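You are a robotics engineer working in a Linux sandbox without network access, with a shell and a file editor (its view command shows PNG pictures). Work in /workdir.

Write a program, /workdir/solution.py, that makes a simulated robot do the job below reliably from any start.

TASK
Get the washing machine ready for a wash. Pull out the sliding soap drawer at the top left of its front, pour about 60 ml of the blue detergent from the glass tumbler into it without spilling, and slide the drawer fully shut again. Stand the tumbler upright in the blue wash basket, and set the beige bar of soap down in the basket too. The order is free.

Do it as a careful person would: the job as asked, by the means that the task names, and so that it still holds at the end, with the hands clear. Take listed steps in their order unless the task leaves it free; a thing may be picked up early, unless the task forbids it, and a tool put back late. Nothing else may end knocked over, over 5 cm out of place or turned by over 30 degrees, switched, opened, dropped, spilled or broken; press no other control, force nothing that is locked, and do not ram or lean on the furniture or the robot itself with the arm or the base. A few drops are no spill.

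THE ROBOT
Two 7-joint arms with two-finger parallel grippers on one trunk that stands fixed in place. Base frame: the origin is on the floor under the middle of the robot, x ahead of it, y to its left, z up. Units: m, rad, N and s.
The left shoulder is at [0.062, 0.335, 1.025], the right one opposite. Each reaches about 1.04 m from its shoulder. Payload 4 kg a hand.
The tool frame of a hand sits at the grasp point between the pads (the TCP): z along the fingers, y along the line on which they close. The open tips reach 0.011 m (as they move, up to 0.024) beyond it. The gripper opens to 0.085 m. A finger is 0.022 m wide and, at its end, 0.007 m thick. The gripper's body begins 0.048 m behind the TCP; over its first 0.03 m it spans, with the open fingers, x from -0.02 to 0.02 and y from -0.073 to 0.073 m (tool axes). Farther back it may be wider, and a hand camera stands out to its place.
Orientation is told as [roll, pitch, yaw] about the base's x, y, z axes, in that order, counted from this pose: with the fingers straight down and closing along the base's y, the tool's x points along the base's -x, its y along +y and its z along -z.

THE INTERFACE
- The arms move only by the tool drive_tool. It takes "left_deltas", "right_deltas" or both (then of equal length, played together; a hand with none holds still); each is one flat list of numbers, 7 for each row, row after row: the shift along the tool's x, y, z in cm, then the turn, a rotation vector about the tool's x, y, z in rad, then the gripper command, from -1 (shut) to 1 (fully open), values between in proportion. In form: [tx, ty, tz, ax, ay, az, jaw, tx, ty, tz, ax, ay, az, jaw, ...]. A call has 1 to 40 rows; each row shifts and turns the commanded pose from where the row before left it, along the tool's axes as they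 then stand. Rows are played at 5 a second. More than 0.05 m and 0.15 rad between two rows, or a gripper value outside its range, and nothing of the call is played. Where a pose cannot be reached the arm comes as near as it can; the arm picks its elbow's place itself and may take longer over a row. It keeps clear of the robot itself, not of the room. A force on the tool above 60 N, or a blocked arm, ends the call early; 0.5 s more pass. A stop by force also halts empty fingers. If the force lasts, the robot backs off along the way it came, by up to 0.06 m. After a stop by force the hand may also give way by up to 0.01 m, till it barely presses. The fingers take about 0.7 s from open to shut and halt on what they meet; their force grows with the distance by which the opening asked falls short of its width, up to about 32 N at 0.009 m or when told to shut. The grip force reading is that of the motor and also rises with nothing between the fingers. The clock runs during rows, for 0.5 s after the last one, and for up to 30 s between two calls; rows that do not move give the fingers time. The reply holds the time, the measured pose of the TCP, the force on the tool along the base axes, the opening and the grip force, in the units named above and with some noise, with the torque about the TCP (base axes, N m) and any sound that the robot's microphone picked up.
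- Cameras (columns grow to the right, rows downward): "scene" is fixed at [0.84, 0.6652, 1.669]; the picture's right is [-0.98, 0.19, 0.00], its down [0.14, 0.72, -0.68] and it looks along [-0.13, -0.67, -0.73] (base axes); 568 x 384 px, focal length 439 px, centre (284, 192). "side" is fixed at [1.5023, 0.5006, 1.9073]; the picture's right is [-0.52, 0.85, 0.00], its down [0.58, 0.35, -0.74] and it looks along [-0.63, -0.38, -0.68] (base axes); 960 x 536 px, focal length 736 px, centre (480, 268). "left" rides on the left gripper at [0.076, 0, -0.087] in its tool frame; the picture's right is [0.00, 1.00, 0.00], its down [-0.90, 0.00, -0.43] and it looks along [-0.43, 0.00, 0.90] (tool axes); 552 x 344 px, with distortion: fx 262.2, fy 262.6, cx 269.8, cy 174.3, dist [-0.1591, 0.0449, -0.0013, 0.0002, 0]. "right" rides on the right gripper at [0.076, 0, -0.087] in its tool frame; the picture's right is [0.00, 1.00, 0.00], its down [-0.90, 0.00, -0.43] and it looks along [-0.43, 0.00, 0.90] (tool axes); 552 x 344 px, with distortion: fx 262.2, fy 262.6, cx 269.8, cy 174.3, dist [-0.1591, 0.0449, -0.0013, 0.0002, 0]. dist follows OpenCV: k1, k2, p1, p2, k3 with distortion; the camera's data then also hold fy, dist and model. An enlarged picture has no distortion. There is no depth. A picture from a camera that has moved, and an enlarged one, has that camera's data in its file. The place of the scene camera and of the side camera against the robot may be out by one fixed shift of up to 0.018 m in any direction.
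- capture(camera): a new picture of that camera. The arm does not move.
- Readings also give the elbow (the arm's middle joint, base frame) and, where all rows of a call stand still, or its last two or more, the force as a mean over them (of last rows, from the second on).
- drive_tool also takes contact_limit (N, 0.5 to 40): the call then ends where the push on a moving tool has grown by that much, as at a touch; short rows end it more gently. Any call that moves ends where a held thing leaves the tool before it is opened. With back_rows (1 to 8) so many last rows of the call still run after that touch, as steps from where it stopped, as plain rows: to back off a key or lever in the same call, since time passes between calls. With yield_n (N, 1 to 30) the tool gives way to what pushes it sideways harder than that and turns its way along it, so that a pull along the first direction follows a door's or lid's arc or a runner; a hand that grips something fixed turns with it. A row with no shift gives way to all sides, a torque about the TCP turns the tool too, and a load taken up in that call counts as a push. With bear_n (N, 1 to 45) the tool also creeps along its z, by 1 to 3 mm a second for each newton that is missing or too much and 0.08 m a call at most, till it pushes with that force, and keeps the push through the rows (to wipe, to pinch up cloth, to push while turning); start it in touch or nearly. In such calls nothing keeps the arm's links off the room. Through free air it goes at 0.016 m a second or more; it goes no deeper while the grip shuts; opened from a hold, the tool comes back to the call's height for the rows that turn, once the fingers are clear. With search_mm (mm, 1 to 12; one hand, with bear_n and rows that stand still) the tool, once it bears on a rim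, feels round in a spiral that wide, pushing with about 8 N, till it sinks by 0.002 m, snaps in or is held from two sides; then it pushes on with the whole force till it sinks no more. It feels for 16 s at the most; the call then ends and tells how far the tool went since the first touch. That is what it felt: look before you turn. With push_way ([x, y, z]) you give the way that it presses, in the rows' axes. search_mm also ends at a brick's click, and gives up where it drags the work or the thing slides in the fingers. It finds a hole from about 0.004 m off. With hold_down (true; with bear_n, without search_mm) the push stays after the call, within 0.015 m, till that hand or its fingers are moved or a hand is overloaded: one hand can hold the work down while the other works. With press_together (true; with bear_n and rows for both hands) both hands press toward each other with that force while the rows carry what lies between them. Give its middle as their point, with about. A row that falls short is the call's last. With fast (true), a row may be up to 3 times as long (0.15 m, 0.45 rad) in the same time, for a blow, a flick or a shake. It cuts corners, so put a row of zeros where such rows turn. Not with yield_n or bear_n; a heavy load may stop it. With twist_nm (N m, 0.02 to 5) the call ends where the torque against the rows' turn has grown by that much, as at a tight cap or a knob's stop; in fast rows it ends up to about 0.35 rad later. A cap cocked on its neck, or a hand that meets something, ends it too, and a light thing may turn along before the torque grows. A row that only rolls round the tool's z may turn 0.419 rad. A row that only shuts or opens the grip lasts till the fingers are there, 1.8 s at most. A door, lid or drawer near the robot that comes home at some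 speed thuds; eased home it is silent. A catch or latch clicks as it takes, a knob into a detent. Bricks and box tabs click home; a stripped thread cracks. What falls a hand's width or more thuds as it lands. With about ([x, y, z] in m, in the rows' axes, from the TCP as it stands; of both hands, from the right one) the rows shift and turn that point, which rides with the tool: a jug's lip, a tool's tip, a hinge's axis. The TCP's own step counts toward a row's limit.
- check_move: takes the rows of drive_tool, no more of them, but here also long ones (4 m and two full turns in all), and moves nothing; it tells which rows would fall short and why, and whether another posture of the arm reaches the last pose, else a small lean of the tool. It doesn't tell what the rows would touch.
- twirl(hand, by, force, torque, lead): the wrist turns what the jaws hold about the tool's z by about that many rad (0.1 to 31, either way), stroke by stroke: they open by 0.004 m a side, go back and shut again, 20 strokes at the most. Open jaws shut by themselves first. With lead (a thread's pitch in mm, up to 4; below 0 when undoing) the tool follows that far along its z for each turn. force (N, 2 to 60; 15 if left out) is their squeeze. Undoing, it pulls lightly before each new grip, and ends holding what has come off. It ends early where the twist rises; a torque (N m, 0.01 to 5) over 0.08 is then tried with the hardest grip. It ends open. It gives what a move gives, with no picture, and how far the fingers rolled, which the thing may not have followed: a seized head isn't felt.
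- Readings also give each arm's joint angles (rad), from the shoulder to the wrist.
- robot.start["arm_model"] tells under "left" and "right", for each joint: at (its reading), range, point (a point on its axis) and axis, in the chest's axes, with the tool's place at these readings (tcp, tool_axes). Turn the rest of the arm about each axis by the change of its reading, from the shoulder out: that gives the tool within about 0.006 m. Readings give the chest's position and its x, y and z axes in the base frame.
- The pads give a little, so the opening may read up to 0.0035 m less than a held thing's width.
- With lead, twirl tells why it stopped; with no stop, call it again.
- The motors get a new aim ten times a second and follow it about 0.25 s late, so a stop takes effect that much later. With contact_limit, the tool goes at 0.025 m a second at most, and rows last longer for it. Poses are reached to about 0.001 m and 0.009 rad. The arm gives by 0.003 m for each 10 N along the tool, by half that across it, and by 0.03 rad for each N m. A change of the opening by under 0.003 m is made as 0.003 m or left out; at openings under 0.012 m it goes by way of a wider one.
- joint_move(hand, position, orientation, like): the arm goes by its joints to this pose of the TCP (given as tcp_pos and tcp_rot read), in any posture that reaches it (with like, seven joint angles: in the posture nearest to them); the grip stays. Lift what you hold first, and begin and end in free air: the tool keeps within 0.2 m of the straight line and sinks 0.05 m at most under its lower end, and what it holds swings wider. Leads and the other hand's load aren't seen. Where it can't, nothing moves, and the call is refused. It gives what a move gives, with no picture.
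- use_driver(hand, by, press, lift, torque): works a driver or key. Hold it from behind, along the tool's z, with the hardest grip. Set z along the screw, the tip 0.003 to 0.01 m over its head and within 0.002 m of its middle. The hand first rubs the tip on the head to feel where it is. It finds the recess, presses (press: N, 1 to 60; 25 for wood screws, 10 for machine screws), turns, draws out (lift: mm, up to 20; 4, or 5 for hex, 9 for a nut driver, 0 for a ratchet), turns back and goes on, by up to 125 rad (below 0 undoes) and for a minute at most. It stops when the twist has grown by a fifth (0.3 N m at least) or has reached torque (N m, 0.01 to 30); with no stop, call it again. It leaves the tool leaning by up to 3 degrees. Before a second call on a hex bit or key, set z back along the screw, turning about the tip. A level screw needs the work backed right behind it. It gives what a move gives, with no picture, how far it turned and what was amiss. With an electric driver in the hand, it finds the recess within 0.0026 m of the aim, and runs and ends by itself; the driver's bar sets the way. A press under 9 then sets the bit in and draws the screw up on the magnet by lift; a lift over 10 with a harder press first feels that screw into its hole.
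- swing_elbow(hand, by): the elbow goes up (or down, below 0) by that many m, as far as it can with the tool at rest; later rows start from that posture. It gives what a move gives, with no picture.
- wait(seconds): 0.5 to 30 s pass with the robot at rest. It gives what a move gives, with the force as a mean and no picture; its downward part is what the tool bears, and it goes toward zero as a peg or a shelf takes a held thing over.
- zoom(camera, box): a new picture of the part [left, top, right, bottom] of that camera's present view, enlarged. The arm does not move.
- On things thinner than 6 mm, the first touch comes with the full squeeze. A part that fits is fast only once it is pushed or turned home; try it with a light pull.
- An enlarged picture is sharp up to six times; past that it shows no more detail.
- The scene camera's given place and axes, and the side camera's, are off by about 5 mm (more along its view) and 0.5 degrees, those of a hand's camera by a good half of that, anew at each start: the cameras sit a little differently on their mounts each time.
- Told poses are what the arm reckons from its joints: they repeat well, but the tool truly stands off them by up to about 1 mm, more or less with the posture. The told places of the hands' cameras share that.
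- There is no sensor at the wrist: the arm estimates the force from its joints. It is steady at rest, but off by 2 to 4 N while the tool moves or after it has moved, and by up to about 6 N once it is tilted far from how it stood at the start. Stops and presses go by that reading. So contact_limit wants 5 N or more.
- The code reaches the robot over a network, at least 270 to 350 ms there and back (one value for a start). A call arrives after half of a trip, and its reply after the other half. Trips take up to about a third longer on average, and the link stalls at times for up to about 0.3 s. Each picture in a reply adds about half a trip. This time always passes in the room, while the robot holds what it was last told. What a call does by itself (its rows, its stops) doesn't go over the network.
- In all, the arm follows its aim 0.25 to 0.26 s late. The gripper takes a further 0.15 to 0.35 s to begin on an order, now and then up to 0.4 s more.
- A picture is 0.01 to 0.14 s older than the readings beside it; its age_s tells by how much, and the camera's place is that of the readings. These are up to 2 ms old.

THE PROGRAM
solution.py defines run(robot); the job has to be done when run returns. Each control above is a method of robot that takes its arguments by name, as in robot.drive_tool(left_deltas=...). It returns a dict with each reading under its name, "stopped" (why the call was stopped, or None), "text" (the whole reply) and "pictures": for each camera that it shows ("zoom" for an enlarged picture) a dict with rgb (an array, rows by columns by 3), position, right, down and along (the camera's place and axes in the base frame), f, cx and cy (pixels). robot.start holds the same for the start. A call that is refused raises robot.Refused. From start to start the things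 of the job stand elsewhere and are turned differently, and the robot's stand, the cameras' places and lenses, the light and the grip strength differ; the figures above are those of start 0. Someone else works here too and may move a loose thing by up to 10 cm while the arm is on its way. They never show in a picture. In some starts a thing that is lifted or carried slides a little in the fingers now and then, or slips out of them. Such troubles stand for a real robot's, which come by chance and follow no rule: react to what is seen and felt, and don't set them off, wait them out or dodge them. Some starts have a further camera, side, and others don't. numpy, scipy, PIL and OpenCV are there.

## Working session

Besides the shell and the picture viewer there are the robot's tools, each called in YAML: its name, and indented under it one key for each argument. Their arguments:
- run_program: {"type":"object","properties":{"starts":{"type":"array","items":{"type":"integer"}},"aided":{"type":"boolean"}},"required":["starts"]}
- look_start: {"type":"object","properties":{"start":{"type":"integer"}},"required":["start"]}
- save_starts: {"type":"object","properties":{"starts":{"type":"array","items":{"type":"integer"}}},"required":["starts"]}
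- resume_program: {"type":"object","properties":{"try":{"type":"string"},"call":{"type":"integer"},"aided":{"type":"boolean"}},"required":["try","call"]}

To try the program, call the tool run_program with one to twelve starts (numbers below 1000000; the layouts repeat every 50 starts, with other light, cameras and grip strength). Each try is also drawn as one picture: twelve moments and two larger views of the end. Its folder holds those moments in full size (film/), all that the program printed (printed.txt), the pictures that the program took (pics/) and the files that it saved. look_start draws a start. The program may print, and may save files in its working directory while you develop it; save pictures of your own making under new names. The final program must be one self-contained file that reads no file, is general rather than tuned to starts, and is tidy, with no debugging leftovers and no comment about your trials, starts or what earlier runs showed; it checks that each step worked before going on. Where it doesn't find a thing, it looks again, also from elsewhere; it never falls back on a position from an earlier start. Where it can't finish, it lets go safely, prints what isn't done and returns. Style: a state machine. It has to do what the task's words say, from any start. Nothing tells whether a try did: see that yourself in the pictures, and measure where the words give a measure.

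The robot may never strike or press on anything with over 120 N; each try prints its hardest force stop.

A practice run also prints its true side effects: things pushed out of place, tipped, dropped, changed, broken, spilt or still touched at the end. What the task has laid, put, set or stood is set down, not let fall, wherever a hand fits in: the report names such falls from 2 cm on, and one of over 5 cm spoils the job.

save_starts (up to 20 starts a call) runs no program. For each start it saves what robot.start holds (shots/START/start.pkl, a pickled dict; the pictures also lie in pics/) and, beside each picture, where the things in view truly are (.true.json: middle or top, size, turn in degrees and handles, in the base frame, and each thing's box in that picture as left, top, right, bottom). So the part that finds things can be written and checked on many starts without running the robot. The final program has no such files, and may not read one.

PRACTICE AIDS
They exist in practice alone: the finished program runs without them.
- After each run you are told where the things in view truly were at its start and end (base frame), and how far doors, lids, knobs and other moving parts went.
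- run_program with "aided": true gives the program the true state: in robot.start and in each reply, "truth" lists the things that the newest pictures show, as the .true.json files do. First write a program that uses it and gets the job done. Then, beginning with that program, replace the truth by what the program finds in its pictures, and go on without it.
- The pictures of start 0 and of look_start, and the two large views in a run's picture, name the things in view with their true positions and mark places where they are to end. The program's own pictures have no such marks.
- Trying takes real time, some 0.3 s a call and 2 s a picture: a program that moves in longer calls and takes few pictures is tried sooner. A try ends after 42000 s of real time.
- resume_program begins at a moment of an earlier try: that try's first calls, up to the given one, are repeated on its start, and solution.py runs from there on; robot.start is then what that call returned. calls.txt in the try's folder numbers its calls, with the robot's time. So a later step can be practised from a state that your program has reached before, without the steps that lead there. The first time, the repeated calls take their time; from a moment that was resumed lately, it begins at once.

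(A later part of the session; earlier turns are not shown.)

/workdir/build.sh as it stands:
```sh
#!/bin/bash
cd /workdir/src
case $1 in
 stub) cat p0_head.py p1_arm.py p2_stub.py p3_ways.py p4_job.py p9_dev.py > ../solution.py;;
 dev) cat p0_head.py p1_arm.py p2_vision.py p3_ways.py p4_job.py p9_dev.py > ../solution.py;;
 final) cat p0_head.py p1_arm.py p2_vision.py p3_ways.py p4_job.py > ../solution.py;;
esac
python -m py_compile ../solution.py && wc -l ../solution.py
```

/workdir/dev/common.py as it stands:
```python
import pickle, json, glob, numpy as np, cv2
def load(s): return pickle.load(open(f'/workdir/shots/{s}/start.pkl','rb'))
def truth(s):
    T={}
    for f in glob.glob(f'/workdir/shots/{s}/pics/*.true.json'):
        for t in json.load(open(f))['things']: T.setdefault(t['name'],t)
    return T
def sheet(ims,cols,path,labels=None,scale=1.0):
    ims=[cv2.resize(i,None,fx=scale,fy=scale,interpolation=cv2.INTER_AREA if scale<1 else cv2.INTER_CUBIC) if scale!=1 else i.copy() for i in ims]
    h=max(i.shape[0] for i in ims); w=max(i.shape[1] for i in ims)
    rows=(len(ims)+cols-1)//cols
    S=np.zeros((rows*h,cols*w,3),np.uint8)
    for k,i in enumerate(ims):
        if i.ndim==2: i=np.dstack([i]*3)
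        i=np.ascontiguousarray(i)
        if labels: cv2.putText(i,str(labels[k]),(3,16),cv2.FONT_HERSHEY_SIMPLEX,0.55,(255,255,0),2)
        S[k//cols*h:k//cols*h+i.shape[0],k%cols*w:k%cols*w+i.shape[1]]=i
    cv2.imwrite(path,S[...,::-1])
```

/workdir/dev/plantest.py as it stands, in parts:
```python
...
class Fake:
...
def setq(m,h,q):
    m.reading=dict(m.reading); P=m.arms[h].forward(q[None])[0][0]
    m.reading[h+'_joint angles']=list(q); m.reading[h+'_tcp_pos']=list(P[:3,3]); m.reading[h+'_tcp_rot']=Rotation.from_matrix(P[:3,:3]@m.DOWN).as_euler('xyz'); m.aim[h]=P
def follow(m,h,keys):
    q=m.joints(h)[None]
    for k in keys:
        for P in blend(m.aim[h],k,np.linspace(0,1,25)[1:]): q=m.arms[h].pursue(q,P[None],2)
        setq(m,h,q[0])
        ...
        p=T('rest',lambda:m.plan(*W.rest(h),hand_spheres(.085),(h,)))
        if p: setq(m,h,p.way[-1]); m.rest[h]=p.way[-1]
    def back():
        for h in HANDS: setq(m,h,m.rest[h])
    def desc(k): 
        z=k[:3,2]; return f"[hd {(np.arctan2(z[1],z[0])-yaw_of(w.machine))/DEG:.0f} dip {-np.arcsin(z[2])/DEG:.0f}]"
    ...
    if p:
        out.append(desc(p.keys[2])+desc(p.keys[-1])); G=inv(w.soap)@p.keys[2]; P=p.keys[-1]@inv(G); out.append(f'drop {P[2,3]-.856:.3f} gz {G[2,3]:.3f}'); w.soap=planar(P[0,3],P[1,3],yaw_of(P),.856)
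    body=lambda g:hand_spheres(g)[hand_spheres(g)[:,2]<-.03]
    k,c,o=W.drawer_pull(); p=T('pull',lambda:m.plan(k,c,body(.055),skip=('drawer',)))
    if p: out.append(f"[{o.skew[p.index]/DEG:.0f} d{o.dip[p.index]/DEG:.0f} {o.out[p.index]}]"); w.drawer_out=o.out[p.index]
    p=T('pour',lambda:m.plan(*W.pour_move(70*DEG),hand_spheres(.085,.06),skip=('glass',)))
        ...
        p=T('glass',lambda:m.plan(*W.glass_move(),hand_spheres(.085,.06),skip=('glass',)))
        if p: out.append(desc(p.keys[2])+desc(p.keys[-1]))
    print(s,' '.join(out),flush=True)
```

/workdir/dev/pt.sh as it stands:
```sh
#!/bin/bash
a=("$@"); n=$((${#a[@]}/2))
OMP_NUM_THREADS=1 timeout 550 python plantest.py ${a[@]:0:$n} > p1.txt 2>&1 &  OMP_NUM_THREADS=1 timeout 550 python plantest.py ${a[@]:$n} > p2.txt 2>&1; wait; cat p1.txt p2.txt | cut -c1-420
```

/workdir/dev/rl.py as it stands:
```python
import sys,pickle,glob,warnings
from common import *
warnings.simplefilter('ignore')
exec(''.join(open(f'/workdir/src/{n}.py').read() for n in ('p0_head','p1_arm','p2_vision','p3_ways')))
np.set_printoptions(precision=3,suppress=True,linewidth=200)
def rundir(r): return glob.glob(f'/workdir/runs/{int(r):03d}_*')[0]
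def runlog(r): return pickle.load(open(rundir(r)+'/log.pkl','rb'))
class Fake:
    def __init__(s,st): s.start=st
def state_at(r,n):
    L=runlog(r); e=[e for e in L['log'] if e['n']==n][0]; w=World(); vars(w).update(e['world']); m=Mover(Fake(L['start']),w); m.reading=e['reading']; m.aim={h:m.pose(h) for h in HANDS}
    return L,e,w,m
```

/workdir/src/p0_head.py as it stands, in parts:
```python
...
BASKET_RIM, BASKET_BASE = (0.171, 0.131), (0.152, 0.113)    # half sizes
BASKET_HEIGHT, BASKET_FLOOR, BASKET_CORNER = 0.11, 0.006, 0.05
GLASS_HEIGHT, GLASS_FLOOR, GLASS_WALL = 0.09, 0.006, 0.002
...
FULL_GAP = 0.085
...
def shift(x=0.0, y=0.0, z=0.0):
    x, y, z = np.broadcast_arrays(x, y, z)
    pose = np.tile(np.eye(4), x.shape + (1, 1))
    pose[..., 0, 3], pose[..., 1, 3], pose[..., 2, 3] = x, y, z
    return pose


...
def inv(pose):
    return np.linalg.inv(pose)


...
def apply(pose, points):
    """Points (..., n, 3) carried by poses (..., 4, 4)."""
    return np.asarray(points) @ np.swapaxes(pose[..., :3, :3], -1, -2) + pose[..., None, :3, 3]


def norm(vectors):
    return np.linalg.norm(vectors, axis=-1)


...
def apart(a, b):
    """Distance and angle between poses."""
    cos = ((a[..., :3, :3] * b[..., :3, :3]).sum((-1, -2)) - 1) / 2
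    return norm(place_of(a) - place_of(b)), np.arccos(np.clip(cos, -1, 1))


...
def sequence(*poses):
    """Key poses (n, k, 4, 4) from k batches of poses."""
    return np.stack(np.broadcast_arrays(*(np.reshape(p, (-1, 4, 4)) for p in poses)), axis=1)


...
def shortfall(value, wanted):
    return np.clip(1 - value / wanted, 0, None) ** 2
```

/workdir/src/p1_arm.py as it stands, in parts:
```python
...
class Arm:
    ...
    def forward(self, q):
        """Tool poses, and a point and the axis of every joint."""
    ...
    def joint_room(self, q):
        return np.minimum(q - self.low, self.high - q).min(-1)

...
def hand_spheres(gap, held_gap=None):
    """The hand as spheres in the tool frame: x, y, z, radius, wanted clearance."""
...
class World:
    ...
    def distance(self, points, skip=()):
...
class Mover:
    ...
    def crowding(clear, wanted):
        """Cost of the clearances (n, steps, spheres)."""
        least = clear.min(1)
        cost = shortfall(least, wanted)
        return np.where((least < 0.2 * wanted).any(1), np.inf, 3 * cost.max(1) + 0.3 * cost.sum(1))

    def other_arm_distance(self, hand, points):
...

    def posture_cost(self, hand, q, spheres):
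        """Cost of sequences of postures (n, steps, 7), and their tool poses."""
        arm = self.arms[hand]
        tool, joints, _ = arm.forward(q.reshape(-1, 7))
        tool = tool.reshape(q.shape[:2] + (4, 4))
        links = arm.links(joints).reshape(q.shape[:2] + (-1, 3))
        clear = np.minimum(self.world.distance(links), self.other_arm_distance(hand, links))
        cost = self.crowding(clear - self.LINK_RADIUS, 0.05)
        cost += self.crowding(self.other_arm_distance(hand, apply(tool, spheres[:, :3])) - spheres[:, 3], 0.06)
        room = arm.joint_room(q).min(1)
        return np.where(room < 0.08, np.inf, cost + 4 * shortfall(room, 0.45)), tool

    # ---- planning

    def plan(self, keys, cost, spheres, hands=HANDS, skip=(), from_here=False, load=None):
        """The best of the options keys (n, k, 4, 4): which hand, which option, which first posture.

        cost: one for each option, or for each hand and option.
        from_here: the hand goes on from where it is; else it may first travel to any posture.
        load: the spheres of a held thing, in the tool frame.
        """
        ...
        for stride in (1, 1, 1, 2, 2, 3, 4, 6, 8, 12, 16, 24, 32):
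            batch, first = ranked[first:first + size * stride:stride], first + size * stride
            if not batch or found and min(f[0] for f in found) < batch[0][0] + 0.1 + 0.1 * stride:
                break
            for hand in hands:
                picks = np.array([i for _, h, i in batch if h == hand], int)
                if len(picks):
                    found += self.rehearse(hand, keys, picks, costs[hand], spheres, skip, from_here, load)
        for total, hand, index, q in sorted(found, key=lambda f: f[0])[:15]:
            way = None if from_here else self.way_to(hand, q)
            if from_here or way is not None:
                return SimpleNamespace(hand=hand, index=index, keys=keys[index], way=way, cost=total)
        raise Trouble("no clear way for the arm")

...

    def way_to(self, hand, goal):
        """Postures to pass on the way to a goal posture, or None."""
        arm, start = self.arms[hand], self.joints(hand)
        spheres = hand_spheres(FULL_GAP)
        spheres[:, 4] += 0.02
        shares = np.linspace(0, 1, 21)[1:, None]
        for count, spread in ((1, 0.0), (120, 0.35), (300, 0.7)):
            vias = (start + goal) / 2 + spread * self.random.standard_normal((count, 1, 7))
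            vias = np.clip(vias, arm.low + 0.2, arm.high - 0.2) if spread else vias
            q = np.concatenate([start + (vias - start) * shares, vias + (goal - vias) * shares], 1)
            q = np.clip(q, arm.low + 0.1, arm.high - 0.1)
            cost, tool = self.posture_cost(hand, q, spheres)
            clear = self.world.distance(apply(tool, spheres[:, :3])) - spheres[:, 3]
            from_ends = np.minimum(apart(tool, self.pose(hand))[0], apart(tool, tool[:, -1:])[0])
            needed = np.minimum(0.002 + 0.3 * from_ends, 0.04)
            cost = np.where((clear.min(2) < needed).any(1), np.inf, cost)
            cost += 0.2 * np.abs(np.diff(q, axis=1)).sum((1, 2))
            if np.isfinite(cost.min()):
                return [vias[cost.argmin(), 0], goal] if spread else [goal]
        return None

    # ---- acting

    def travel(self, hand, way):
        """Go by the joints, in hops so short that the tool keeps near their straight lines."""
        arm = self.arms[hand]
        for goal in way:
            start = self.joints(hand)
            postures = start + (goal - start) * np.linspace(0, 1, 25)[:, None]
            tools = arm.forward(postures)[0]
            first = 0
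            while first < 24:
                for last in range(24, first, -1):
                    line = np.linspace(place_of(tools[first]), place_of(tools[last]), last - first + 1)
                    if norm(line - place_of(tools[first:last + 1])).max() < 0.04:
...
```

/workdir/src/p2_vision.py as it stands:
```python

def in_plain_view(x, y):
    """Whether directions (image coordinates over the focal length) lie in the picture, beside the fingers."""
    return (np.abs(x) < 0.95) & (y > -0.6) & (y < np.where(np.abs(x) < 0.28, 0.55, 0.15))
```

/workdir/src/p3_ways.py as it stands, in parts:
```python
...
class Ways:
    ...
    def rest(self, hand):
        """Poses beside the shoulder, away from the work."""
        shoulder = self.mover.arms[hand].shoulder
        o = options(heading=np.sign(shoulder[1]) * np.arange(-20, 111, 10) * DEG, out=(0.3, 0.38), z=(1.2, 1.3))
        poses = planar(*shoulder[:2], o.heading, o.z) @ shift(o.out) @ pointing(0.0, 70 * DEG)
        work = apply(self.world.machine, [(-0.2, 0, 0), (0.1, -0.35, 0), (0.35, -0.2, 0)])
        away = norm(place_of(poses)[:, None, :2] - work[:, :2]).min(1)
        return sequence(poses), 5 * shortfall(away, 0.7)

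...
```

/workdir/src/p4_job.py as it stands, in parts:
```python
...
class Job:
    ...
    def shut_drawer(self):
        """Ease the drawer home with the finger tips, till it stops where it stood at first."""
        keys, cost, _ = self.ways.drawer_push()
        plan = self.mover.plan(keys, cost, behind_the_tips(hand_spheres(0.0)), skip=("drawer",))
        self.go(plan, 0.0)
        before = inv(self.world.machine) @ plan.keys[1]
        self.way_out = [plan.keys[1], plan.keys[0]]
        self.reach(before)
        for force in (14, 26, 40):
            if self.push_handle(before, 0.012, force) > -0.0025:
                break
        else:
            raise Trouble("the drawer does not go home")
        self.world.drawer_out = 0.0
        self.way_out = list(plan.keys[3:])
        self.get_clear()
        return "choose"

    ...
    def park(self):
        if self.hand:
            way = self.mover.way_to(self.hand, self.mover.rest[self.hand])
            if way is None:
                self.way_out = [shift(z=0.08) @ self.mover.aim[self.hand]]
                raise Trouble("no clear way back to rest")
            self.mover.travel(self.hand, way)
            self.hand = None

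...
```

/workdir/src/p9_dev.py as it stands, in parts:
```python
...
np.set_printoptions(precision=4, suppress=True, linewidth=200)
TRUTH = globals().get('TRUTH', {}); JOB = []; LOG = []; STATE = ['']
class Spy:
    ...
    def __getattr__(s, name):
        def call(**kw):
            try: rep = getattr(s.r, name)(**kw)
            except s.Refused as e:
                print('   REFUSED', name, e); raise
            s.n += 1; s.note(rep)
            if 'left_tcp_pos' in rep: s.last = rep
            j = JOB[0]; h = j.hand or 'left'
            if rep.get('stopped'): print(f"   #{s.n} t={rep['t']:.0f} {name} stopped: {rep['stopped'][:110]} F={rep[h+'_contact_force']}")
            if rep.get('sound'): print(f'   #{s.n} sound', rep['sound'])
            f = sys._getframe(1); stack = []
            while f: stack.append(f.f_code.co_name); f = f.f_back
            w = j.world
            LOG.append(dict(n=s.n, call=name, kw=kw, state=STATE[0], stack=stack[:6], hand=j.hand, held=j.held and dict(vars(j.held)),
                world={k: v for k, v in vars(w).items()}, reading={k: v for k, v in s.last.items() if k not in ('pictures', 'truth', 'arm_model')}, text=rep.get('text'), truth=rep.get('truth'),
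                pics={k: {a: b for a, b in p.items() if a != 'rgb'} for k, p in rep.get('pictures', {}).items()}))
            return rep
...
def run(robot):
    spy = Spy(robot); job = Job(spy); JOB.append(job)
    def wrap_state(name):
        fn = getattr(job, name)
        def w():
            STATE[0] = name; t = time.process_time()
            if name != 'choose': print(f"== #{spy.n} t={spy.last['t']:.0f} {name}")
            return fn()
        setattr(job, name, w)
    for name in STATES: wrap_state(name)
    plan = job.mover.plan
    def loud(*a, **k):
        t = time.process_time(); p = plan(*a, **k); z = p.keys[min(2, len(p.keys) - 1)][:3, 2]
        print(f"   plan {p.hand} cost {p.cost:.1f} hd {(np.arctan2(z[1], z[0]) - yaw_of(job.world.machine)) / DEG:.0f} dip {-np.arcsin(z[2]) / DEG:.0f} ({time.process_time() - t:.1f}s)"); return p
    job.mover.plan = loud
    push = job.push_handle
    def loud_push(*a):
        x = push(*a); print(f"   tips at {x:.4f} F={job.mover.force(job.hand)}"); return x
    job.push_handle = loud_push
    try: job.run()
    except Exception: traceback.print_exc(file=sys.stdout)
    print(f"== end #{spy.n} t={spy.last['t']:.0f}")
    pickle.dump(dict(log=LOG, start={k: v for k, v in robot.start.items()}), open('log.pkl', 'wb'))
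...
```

```bash
cd /workdir; python - <<'E'
p='src/p1_arm.py'; s=open(p).read()
a=s.index('    def posture_cost'); b=s.index('    # ---- planning')
s=s[:a]+'''    def arm_clearances(self, hand, q, spheres):
        """For postures (n, steps, 7): the tool poses, the links' clearances, the hand's from the other arm."""
        arm = self.arms[hand]
        tool, joints, _ = arm.forward(q.reshape(-1, 7))
        tool = tool.reshape(q.shape[:2] + (4, 4))
        links = arm.links(joints).reshape(q.shape[:2] + (-1, 3))
        clear = np.minimum(self.world.distance(links), self.other_arm_distance(hand, links)) - self.LINK_RADIUS
        return tool, clear, self.other_arm_distance(hand, apply(tool, spheres[:, :3])) - spheres[:, 3]

    def posture_cost(self, hand, q, spheres):
        """Cost of sequences of postures, and their tool poses."""
        tool, links, hands = self.arm_clearances(hand, q, spheres)
        room = self.arms[hand].joint_room(q).min(1)
        cost = self.crowding(links, 0.05) + self.crowding(hands, 0.06) + 4 * shortfall(room, 0.45)
        return np.where(room < 0.08, np.inf, cost), tool

'''+s[b:]
a=s.index('    def way_to'); b=s.index('    # ---- acting')
s=s[:a]+'''    def way_to(self, hand, goal):
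        """Postures to pass on the way to a goal posture, or None: straight, else bent round what is in the way."""
        arm, start, spheres = self.arms[hand], self.joints(hand), hand_spheres(FULL_GAP)
        weights = np.array([np.interp(np.linspace(0, 3, 49), range(4), knot) for knot in np.eye(4)]).T

        def judge(vias):
            q = weights[:, :1] * start + weights[:, 1:3] @ vias + weights[:, 3:] * goal
            tool, links, hands = self.arm_clearances(hand, q, spheres)
            room = self.world.distance(apply(tool, spheres[:, :3])) - spheres[:, 3]
            clear = np.concatenate([links, hands, room], 2)
            needed = 0.05
            for end in (0, -1):
                gone = apart(tool, tool[:, [end]])[0][..., None]
                needed = np.minimum(needed, 0.7 * clear[:, [end]].min(2, keepdims=True) - 0.002 + 0.15 * gone)
            lack = np.clip(needed - clear, 0, None).max(2)
            return lack.max(1) < 0.003, 20 * lack.sum(1) + 0.2 * norm(np.diff(q, axis=1)).sum(1)

        straight = start + (goal - start) * np.array([[1 / 3], [2 / 3]])
        if judge(straight[None])[0][0]:
            return [goal]
        for spread in (0.25, 0.5, 0.8):
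            vias, best = straight[None], None
            for round_ in range(7):
                noise = self.random.standard_normal((60, 2, 7)) + self.random.standard_normal((60, 1, 7))
                tried = vias[np.arange(60) % len(vias)] + 0.7 * spread * 0.8 ** round_ * noise
                vias = np.concatenate([vias, np.clip(tried, arm.low + 0.25, arm.high - 0.25)])
                clear, cost = judge(vias)
                best = vias[np.where(clear, cost, np.inf).argmin()] if clear.any() else best
                vias = vias[np.argsort(cost)[:5]]
                if best is not None and round_ >= 2:
                    return [*best, goal]
        return None

'''+s[b:]
s=s.replace("sorted(found, key=lambda f: f[0])[:15]","sorted(found, key=lambda f: f[0])[:12:2]")
open(p,'w').write(s)
p='src/p3_ways.py'; s=open(p).read()
s=s.replace("out=(0.3, 0.38), z=(1.2, 1.3))","out=(0.26, 0.32), z=(1.2, 1.3))").replace("return sequence(poses), 5 * shortfall(away, 0.7)","return sequence(poses), 8 * shortfall(away, 0.55) + 0.2 * o.heading ** 2")
open(p,'w').write(s)
p='src/p4_job.py'; s=open(p).read()
s=s.replace("                self.way_out = [shift(z=0.08) @ self.mover.aim[self.hand]]\n","")
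open(p,'w').write(s)
p='src/p0_head.py'; s=open(p).read()
s=s.replace("0.11, 0.006, 0.05","0.11, 0.004, 0.05")
open(p,'w').write(s)
p='dev/plantest.py'; s=open(p).read()
s=s.replace("    def back():\n","    def home(p):\n        setq(m,p.hand,p.way[-1]); follow(m,p.hand,list(p.keys[1:])+([p.keys[-2]] if p.keys[-1][2,3]<.95 else [])); t=time.time(); y=m.way_to(p.hand,m.rest[p.hand]); out.append('HOME-FAIL' if y is None else f'home{len(y)}({time.time()-t:.0f}s)'); back()\n    def back():\n")
s=s.replace("P=p.keys[-1]@inv(G);","P=p.keys[-1]@inv(G); sv=w.soap; w.soap=None; home(p);").replace("out.append(f'drop {P[2,3]-.856:.3f} gz {G[2,3]:.3f}');","")
s=s.replace("w.drawer_out=o.out[p.index]","w.drawer_out=o.out[p.index]; home(p)").replace("if p: out.append(desc(p.keys[2])+desc(p.keys[-1]))","if p: w.glass=None; home(p)")
s=s.replace("if p: setq(m,h,p.way[-1]); m.rest[h]=p.way[-1]","if p: setq(m,h,p.way[-1]); m.rest[h]=p.way[-1]; out.append(str(p.way[-1][:4].round(1)))")
open(p,'w').write(s)
E
cd dev; ./pt.sh 0 2 5 21 48 14 31 7 | sed 's/ (0s)//g; s/(0s)//g; s/\[hd[^]]*\]//g'
```

```text
0 rest l 0.4 [-1.  -0.2  0.   1.6] rest r 0.3 [-0.7 -0.4  0.   1.7] soap r 4.4v (1s)  home3 pull l 0.2 [0 d0 0.17] home1 pour l 0.3 here l 0.1 [22 az -20] aside l 0.4 [ 0.14 -0.2 ] push l 0.2 glass r 1.3 home3
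2 rest l 0.5 [-1.2 -0.2  0.   1.6] rest r 0.3 [-0.7 -0.2  0.   1.6] soap r 0.3v (2s)  home3 pull l 0.2 [0 d0 0.17] home1 pour l 0.3 here l 0.1 [30 az -10] aside l 0.4 [ 0.14 -0.2 ] push l 0.2 glass r 0.2v (1s) home3
5 rest l 0.7 [-1.4 -0.2  0.   1.6] rest r 0.3 [-0.9 -0.2  0.   1.6] soap r 0.8 (1s)  home1 pull l 2.3 [48 d22 0.17] home1 pour r 0.3 (1s) here r 0.1 [15 az 0] aside r 0.1 [0.14 0.04] push r 1.1 glass l 0.3 home3
21 rest l 0.7 [-1.4 -0.2  0.   1.6] rest r 0.3 [-0.9 -0.2  0.   1.6] soap r 2.0 (1s)  home1 pull l 2.3 [48 d22 0.17] home1 pour r 0.3 (1s) here r 0.1 [15 az 0] aside r 0.1 [0.14 0.04] push r 1.1 glass l 0.3 home3
48 rest l 0.5 [-1.2 -0.2  0.   1.6] rest r 0.3 [-0.7 -0.2  0.   1.6] soap r 13.3v (1s)  home3 pull l 0.2 [0 d0 0.17] home1 pour l 0.3 here l 0.1 [30 az -10] aside l 0.4 [ 0.14 -0.2 ] push l 0.2 glass r 6.5v (1s) home3
14 rest l 0.1 [-0.  -0.2  0.   1.6] rest r 1.5v [-0.9 -0.3  0.6  1.6] soap r 1.7v (3s)  home3(1s) pull r 0.3v (1s) [24 d0 0.17] home3 pour r 0.2v (1s) here r 0.0 [15 az 0] aside r 0.1 [0.14 0.04] push r 0.3v (1s) glass r 0.1v (1s) home3
31 rest l 2.8 [-0.5 -0.4  0.   1.7] rest r 0.1 [-0.  -0.2  0.   1.6] soap l 0.3 (2s)  home3 pull l 1.4 (1s) [0 d10 0.15] home1 pour l 0.5 here l 0.0 [-15 az 0] aside l 0.1 [0.14 0.04] push l 0.5 glass l 0.1 (1s) home1
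7 rest l 0.2 [-0.  -0.2  0.   1.6] rest r 1.7v [-1.9 -0.4  0.   1.7] soap r 1.8v (4s)  home3(1s) pull l 0.6 [36 d0 0.17] home1 pour r 0.3v (1s) here r 0.0 [15 az 0] aside r 0.1 [0.14 0.04] push l 0.3 glass r 0.2v (1s) home3
```

```bash
cd /workdir; ./build.sh stub
```

```text
1441 ../solution.py
```

run_program:
  starts: [2]
  aided: true

```text
start 2: the program ran to its end; ended at 312 s after 129 calls; force stops 0; side effects: none; picture: runs/011_start2/film.png
truly, at the start (base frame, m): washing machine soap drawer middle [0.836, 0.133, 0.77], slid to 0.0 (shut 0.0, open 0.2); detergent tumbler middle [0.834, 0.091, 0.895], turned 151.0 degrees; wash basket middle [0.829, -0.245, 0.905], turned 23.0 degrees; laundry soap middle [0.587, -0.11, 0.87], turned 136.0 degrees; washing machine start button middle [0.466, -0.119, 0.76], slid to -0.0 (shut 0.0, open 0.002)
truly, at the end (base frame, m): washing machine soap drawer middle [0.836, 0.133, 0.77], slid to -0.0 (shut 0.0, open 0.2); detergent tumbler middle [0.908, -0.242, 0.899], turned 116.0 degrees; wash basket middle [0.83, -0.245, 0.905], turned 23.0 degrees; laundry soap middle [0.805, -0.225, 0.874], turned -145.0 degrees; pepper roaster lid middle [0.323, -0.662, 0.938], turned to -0.0 degrees (shut 0.0, open 100.0); pepper roaster dial middle [0.228, -0.567, 0.838], turned to 0.0 degrees (shut 0.0, open 180.0); pepper roaster middle [0.345, -0.684, 0.861], turned -135.0 degrees; red pepper middle [0.434, -0.366, 0.815], turned -135.0 degrees
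truly, parts that move: washing machine soap drawer slides from 0 (shut) to 200 (open) mm: 0 at the start, 0 to 170.3 on the way, -0 at the end; washing machine start button slides from 0 (shut) to 2 (open) mm: -0 at the start, -0 to -0 on the way, -0 at the end; pepper roaster lid turns from 0 (shut) to 100 (open) degrees: -0 at the start, -0 to -0 on the way, -0 at the end; pepper roaster dial turns from 0 (shut) to 180 (open) degrees: 0 at the start, 0 to 0 on the way, 0 at the end; washing machine program dial turns from 0 (shut) to 315 (open) degrees: -0 at the start, -0 to -0 on the way, -0 at the end; washing machine power button slides from 0 (shut) to 2 (open) mm: -0 at the start, -0 to -0 on the way, -0 at the end; washing machine door turns from 0 (shut) to 130 (open) degrees: 0 at the start, 0 to 0 on the way, 0 at the end
== #0 t=0 survey
   plan left cost 0.5 hd 115 dip 70 (0.0s)
   plan right cost 0.3 hd 5 dip 70 (0.0s)
   plan left cost 0.1 hd 0 dip 65 (0.0s)
== #8 t=27 find_things
== #11 t=27 take_soap
   plan right cost 0.3 hd 1 dip 55 (0.7s)
== #26 t=61 stow
   plan right cost 0.1 hd 80 dip 55 (0.2s)
== #33 t=81 open_drawer
   plan left cost 0.2 hd 0 dip -0 (0.2s)
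   #44 t=110 drive_tool stopped: stopped in row 14 (left hand): the force on the tool changed by as much as was asked; the commanded pose now l F=[3.5, 3.6, -0.5]
   tips at 0.0004 F=[ 3.5  3.6 -0.5]
== #51 t=129 take_glass_to_pour
   plan left cost 0.3 hd 15 dip 20 (0.8s)
121 ml in the tumbler, 0 ml poured
== #67 t=154 pour
   plan left cost 0.0 hd 15 dip 56 (0.2s)
== #81 t=195 gauge
   plan left cost 0.4 hd 0 dip 20 (0.3s)
   #86 t=208 drive_tool stopped: stopped in row 14 (left hand): the force on the tool changed by as much as was asked; the commanded pose now l F=[3.0, -0.3, 1.7]
57 ml in the tumbler, 64 ml poured
== #90 t=212 shut_drawer
   plan left cost 0.1 hd 0 dip -0 (0.5s)
   #97 t=237 drive_tool stopped: stopped in row 13 (left hand): the force on the tool changed by as much as was asked; the commanded pose now l F=[1.1, 4.7, -0.1]
   tips at -0.0035 F=[ 1.1  4.7 -0.1]
   #98 t=240 drive_tool stopped: stopped in row 12 (left hand): the force on the tool changed by as much as was asked; the commanded pose now l F=[0.5, 3.8, -0.3]
   tips at 0.0001 F=[ 0.5  3.8 -0.3]
== #99 t=244 take_glass
   plan right cost 0.1 hd 60 dip 45 (0.6s)
== #117 t=278 stow
   plan right cost 1.4 hd 40 dip 45 (0.3s)
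== #125 t=301 finish
== end #129 t=312
```

View /workdir/runs/011_start2/film.png

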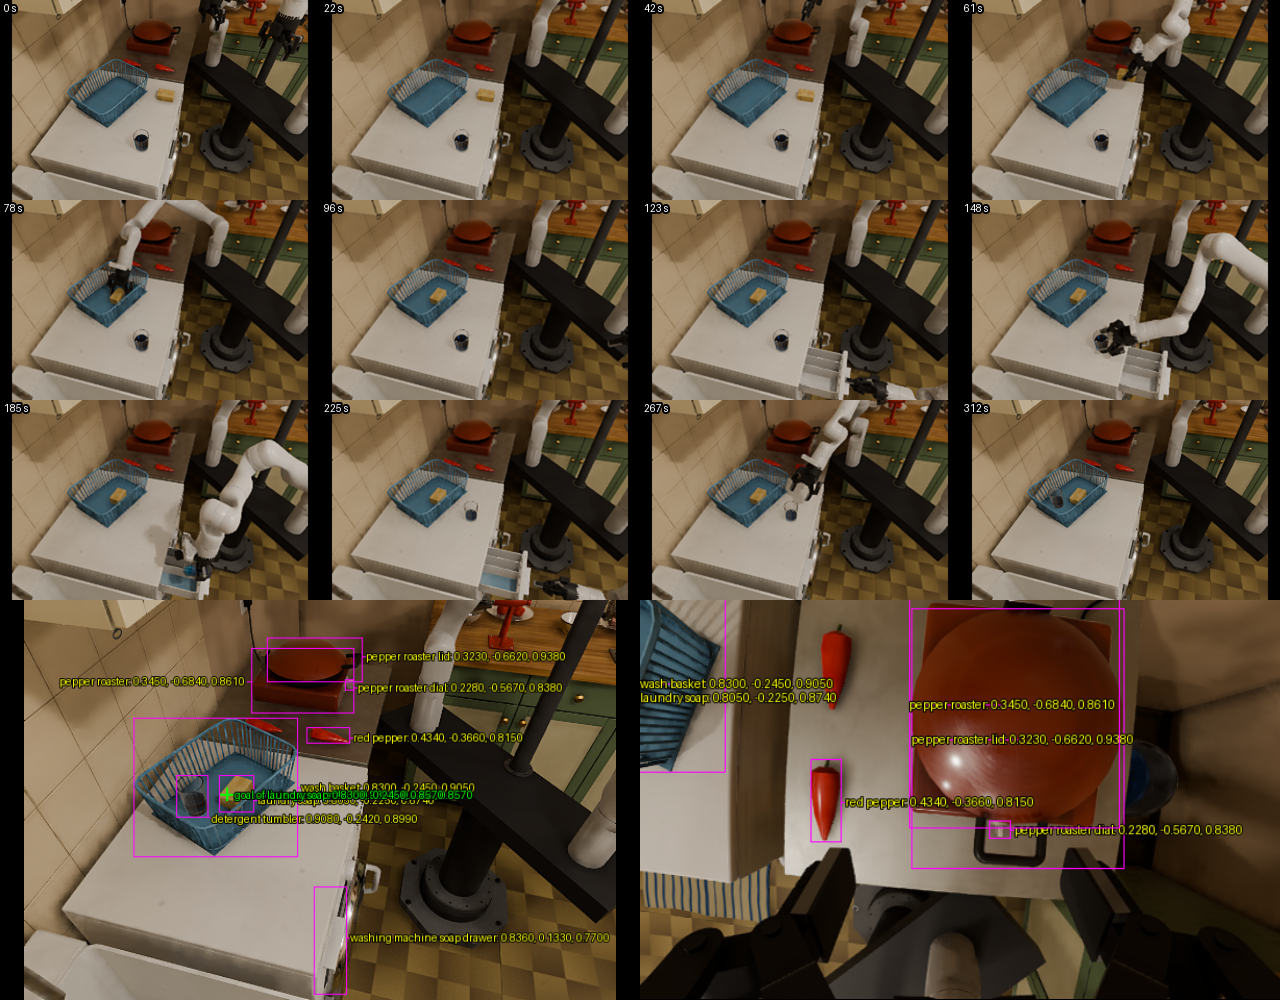

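```bash
cd /workdir/dev; ls -la --time-style=full-iso ../runs/011_start2 | head; ls ../runs/011_start2/pics | wc -l; cat > t1.py <<'E'
from rl import *
L=runlog(11)['log']
for x in L:
    if x['n'] in (44,49,86,97,98,31,122,121): print(x['n'],x['text'][:700],'\n')
print([(x['n'],x['call'][:4],round(x['reading']['t'])) for x in L])
E
python t1.py
```

```text
total 5316
drwxr-xr-x  4 agent agent    4096 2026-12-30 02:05:13.799513347 +0000 .
drwxr-xr-x 10 agent agent    4096 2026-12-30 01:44:35.443461116 +0000 ..
-rw-r--r--  1 agent agent    2706 1970-01-01 00:00:00.000000000 +0000 calls.txt
drwxr-xr-x  2 agent agent    4096 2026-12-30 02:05:13.779513347 +0000 film
-rw-r--r--  1 agent agent 1551645 1970-01-01 00:00:00.000000000 +0000 film.png
-rw-r--r--  1 agent agent 3790280 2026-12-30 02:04:31.967511583 +0000 log.pkl
drwxr-xr-x  2 agent agent    4096 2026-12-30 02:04:09.968986600 +0000 pics
-rw-r--r--  1 agent agent    1617 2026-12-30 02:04:31.962533211 +0000 printed.txt
-rw-r--r--  1 agent agent   69933 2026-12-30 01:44:35.455170683 +0000 solution.py
70
31 t: 78.5
left_tcp_pos: [0.1695, 0.6306, 1.1994]
left_tcp_rot: [0.0, 0.345, -1.925]
left_contact_force: [0.0, -1.3, -1.2]
left_mean force: [-0.05, -1.36, -1.28]
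left_ft_torque: [0.19, -0.2, -0.02]
left_finger_gap: 0.0852
left_gripper_force: 0.2
left_joint angles: [-1.178, -0.229, 0.035, 1.62, 0.009, 1.403, -0.002]
left_elbow: [0.0188, 0.2441, 1.4349]
right_tcp_pos: [0.8047, -0.2256, 0.884]
right_tcp_rot: [0.0, 0.614, -2.526]
right_contact_force: [-0.8, -1.6, 0.9]
right_mean force: [-0.88, -1.56, 1.06]
right_ft_torque: [0.02, -0.11, 0.08]
right_finger_gap: 0.0705
right_gripper_force: 0.0
right_joint angles: [-0.323, 1.007, -0.728, 1.183, 0.436, 0.586, 0.354]
right_elbow: [0.3931, -0.4489, 1.253 

44 t: 110.5
left_tcp_pos: [0.7466, 0.2288, 0.7535]
left_tcp_rot: [1.57, 0.002, -2.358]
left_contact_force: [3.5, 3.6, -0.5]
left_ft_torque: [0.1, -0.33, -0.67]
left_finger_gap: 0.0
left_gripper_force: 25.4
left_joint angles: [-0.511, 1.552, -0.417, 1.443, -1.812, 1.131, 1.539]
left_elbow: [0.4238, 0.5409, 1.0349]
right_tcp_pos: [0.3053, -0.5356, 1.1998]
right_tcp_rot: [0.004, 0.352, 2.447]
right_contact_force: [-1.1, 0.8, -0.5]
right_ft_torque: [-0.26, -0.21, -0.03]
right_finger_gap: 0.0705
right_gripper_force: 0.0
right_joint angles: [-0.698, -0.23, 0.002, 1.623, 0.002, 1.398, 0.005]
right_elbow: [-0.0169, -0.272, 1.4342]
left joints allow a turn about the tool's z of: [1.571, -4.538]
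chest po 

49 t: 123.3
left_tcp_pos: [0.6417, 0.3353, 0.7549]
left_tcp_rot: [1.583, 0.0, -2.36]
left_contact_force: [6.9, 1.0, 1.8]
left_ft_torque: [-0.12, -0.95, -0.57]
left_finger_gap: 0.0237
left_gripper_force: 34.8
left_joint angles: [-0.763, 1.513, -0.284, 1.634, -1.609, 1.3, 1.583]
left_elbow: [0.36, 0.6242, 1.0512]
right_tcp_pos: [0.3053, -0.5356, 1.1998]
right_tcp_rot: [0.004, 0.352, 2.447]
right_contact_force: [-0.4, 0.2, -0.2]
right_ft_torque: [-0.15, -0.2, 0.03]
right_finger_gap: 0.0705
right_gripper_force: 0.1
right_joint angles: [-0.698, -0.23, 0.002, 1.623, 0.002, 1.398, 0.005]
right_elbow: [-0.0169, -0.272, 1.4342]
left joints allow a turn about the tool's z of: [1.396, -4.538]
chest positi 

86 t: 207.8
left_tcp_pos: [0.7183, -0.0247, 0.9035]
left_tcp_rot: [0.0, 1.218, 2.36]
left_contact_force: [3.0, -0.3, 1.7]
left_ft_torque: [0.29, -0.27, -0.16]
left_finger_gap: 0.0573
left_gripper_force: 34.4
left_joint angles: [0.661, 0.956, 0.538, 1.772, -2.492, 1.023, 2.461]
left_elbow: [0.3372, 0.123, 1.265]
right_tcp_pos: [0.3053, -0.5356, 1.1998]
right_tcp_rot: [0.004, 0.352, 2.447]
right_contact_force: [0.1, 0.4, -0.4]
right_ft_torque: [-0.07, 0.01, -0.16]
right_finger_gap: 0.0705
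right_gripper_force: 0.1
right_joint angles: [-0.698, -0.23, 0.002, 1.623, 0.002, 1.398, 0.005]
right_elbow: [-0.0169, -0.272, 1.4342]
left joints allow a turn about the tool's z of: [1.92, -6.283]
chest positio 

97 t: 237.1
left_tcp_pos: [0.7444, 0.2315, 0.7535]
left_tcp_rot: [1.569, 0.002, -2.356]
left_contact_force: [1.1, 4.7, -0.1]
left_ft_torque: [0.03, -0.58, -0.55]
left_finger_gap: 0.0
left_gripper_force: 25.2
left_joint angles: [-0.372, 1.499, -0.183, 1.457, -1.967, 1.328, 1.473]
left_elbow: [0.449, 0.488, 1.056]
right_tcp_pos: [0.3052, -0.5355, 1.1998]
right_tcp_rot: [0.004, 0.352, 2.447]
right_contact_force: [-0.3, 0.2, -0.2]
right_ft_torque: [-0.11, -0.08, -0.07]
right_finger_gap: 0.0705
right_gripper_force: 0.2
right_joint angles: [-0.696, -0.23, 0.003, 1.623, 0.002, 1.398, 0.005]
right_elbow: [-0.017, -0.2718, 1.4341]
left joints allow a turn about the tool's z of: [2.443, -4.538]
chest pos 

98 t: 240.4
left_tcp_pos: [0.7467, 0.2288, 0.7531]
left_tcp_rot: [1.569, 0.002, -2.358]
left_contact_force: [0.5, 3.8, -0.3]
left_ft_torque: [-0.06, -0.66, -0.39]
left_finger_gap: 0.0
left_gripper_force: 25.2
left_joint angles: [-0.368, 1.499, -0.187, 1.45, -1.97, 1.323, 1.471]
left_elbow: [0.4499, 0.486, 1.056]
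right_tcp_pos: [0.3053, -0.5354, 1.1998]
right_tcp_rot: [0.004, 0.352, 2.447]
right_contact_force: [0.0, -0.2, 0.8]
right_ft_torque: [-0.05, 0.03, 0.01]
right_finger_gap: 0.0705
right_gripper_force: 0.1
right_joint angles: [-0.696, -0.23, 0.002, 1.623, 0.002, 1.398, 0.005]
right_elbow: [-0.017, -0.2718, 1.4341]
left joints allow a turn about the tool's z of: [2.443, -4.538]
chest positi 

121 t: 291.4
left_tcp_pos: [0.1697, 0.6306, 1.2]
left_tcp_rot: [-0.002, 0.352, -1.92]
left_contact_force: [0.4, -0.6, -1.9]
left_ft_torque: [0.1, 0.09, -0.26]
left_finger_gap: 0.0
left_gripper_force: 27.2
left_joint angles: [-1.173, -0.232, 0.035, 1.623, 0.014, 1.398, -0.014]
left_elbow: [0.0182, 0.2432, 1.4339]
right_tcp_pos: [0.9052, -0.2413, 0.9447]
right_tcp_rot: [0.002, 0.789, 3.055]
right_contact_force: [-0.7, -1.6, -1.8]
right_ft_torque: [0.06, -0.09, 0.03]
right_finger_gap: 0.0627
right_gripper_force: 34.7
right_joint angles: [0.145, 0.946, -0.059, 0.977, 0.489, 0.49, -0.593]
right_elbow: [0.398, -0.286, 1.2709]
right joints allow a turn about the tool's z of: [3.316, -4.014]
chest posit 

122 t: 295.1
left_tcp_pos: [0.1695, 0.6307, 1.2]
left_tcp_rot: [-0.002, 0.352, -1.92]
left_contact_force: [0.4, -0.7, -1.9]
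left_ft_torque: [0.12, 0.08, -0.26]
left_finger_gap: 0.0
left_gripper_force: 27.3
left_joint angles: [-1.173, -0.232, 0.035, 1.623, 0.014, 1.398, -0.014]
left_elbow: [0.0182, 0.2432, 1.4339]
right_tcp_pos: [0.9056, -0.2417, 0.9302]
right_tcp_rot: [0.002, 0.789, 3.056]
right_contact_force: [-1.5, -0.5, 2.8]
right_ft_torque: [-0.23, 0.19, 0.02]
right_finger_gap: 0.0627
right_gripper_force: 34.6
right_joint angles: [0.15, 0.962, -0.042, 0.995, 0.492, 0.457, -0.609]
right_elbow: [0.4019, -0.2839, 1.2658]
right joints allow a turn about the tool's z of: [3.316, -4.014]
chest pos 

[(1, 'join', 5), (2, 'join', 10), (3, 'join', 16), (4, 'join', 19), (5, 'join', 22), (6, 'join', 25), (7, 'join', 27), (8, 'capt', 27), (9, 'capt', 27), (10, 'capt', 27), (11, 'capt', 27), (12, 'join', 34), (13, 'join', 36), (14, 'join', 38), (15, 'join', 42), (16, 'join', 44), (17, 'join', 46), (18, 'capt', 46), (19, 'driv', 49), (20, 'capt', 49), (21, 'driv', 51), (22, 'capt', 51), (23, 'driv', 55), (24, 'driv', 57), (25, 'driv', 58), (26, 'driv', 61), (27, 'driv', 66), (28, 'capt', 66), (29, 'driv', 72), (30, 'driv', 76), (31, 'driv', 78), (32, 'driv', 81), (33, 'capt', 81), (34, 'join', 85), (35, 'join', 86), (36, 'join', 88), (37, 'join', 90), (38, 'join', 92), (39, 'join', 96), (40, 'join', 100), (41, 'driv', 102), (42, 'driv', 105), (43, 'driv', 107), (44, 'driv', 110), (45, 'driv', 112), (46, 'driv', 114), (47, 'driv', 117), (48, 'driv', 119), (49, 'driv', 123), (50, 'driv', 125), (51, 'driv', 129), (52, 'join', 132), (53, 'join', 135), (54, 'join', 137), (55, 'driv', 139), (56, 'capt', 139), (57, 'capt', 139), (58, 'zoom', 139), (59, 'driv', 143), (60, 'capt', 143), (61, 'driv', 145), (62, 'capt', 145), (63, 'driv', 148), (64, 'driv', 150), (65, 'driv', 152), (66, 'driv', 154), (67, 'capt',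 154), (68, 'driv', 158), (69, 'capt', 158), (70, 'driv', 164), (71, 'capt', 164), (72, 'driv', 168), (73, 'capt', 168), (74, 'driv', 172), (75, 'capt', 172), (76, 'driv', 176), (77, 'capt', 176), (78, 'wait', 186), (79, 'driv', 190), (80, 'wait', 192), (81, 'driv', 195), (82, 'capt', 195), (83, 'driv', 202), (84, 'capt', 202), (85, 'driv', 204), (86, 'driv', 208), (87, 'driv', 209), (88, 'driv', 212), (89, 'capt', 212), (90, 'zoom', 212), (91, 'join', 216), (92, 'join', 219), (93, 'join', 220), (94, 'driv', 222), (95, 'driv', 225), (96, 'driv', 234), (97, 'driv', 237), (98, 'driv', 240), (99, 'driv', 244), (100, 'join', 249), (101, 'join', 253), (102, 'join', 254), (103, 'join', 256), (104, 'join', 259), (105, 'join', 260), (106, 'join', 262), (107, 'driv', 264), (108, 'capt', 264), (109, 'driv', 267), (110, 'capt', 267), (111, 'driv', 269), (112, 'capt', 269), (113, 'driv', 272), (114, 'driv', 274), (115, 'driv', 276), (116, 'driv', 278), (117, 'capt', 278), (118, 'driv', 285), (119, 'capt', 285), (120, 'capt', 285), (121, 'driv', 291), (122, 'driv', 295), (123, 'driv', 298), (124, 'driv', 301), (125, 'capt', 301), (126, 'join', 304), (127, 'join', 307), (128, 'join', 310), (129, 'join', 312)]
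```

```bash
cd /workdir; python - <<'E'
p='src/p9_dev.py'; s=open(p).read()
s=s.replace("TRUTH = globals()","""import builtins
DETAIL = open('detail.txt', 'w')
def say(*a): builtins.print(*a, file=DETAIL, flush=True)
def print(*a, **k): builtins.print(*a, **k); say(*a)
T0 = time.time()
TRUTH = globals()""")
s=s.replace("""if rep.get('stopped'): print(""","""if rep.get('stopped'): (say if 'as was asked' in rep['stopped'] else print)(""")
s=s.replace("""if name != 'choose': print(f"== #{spy.n} t={spy.last['t']:.0f} {name}")""","""if name != 'choose': say(f"== #{spy.n} t={spy.last['t']:.0f} wall={time.time() - T0:.0f} {name}")""")
s=s.replace("""        print(f"   plan""","""        say(f"   plan""").replace("""print(f"   tips""","""say(f"   tips""")
s=s.replace("""print(f"== end #{spy.n} t={spy.last['t']:.0f}")""","""print(f"== end #{spy.n} t={spy.last['t']:.0f} wall={time.time() - T0:.0f}")""")
s=s.replace("LOG.append(dict(n=s.n,","LOG.append(dict(n=s.n, wall=time.time() - T0,")
open(p,'w').write(s)
p='src/p4_job.py'; s=open(p).read()
s=s.replace("for force in (14, 26, 40):","for force in (18, 28, 40):").replace("force) > -0.0025","force) > -0.002")
open(p,'w').write(s)
E
./build.sh stub
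```

```text
1446 ../solution.py
```

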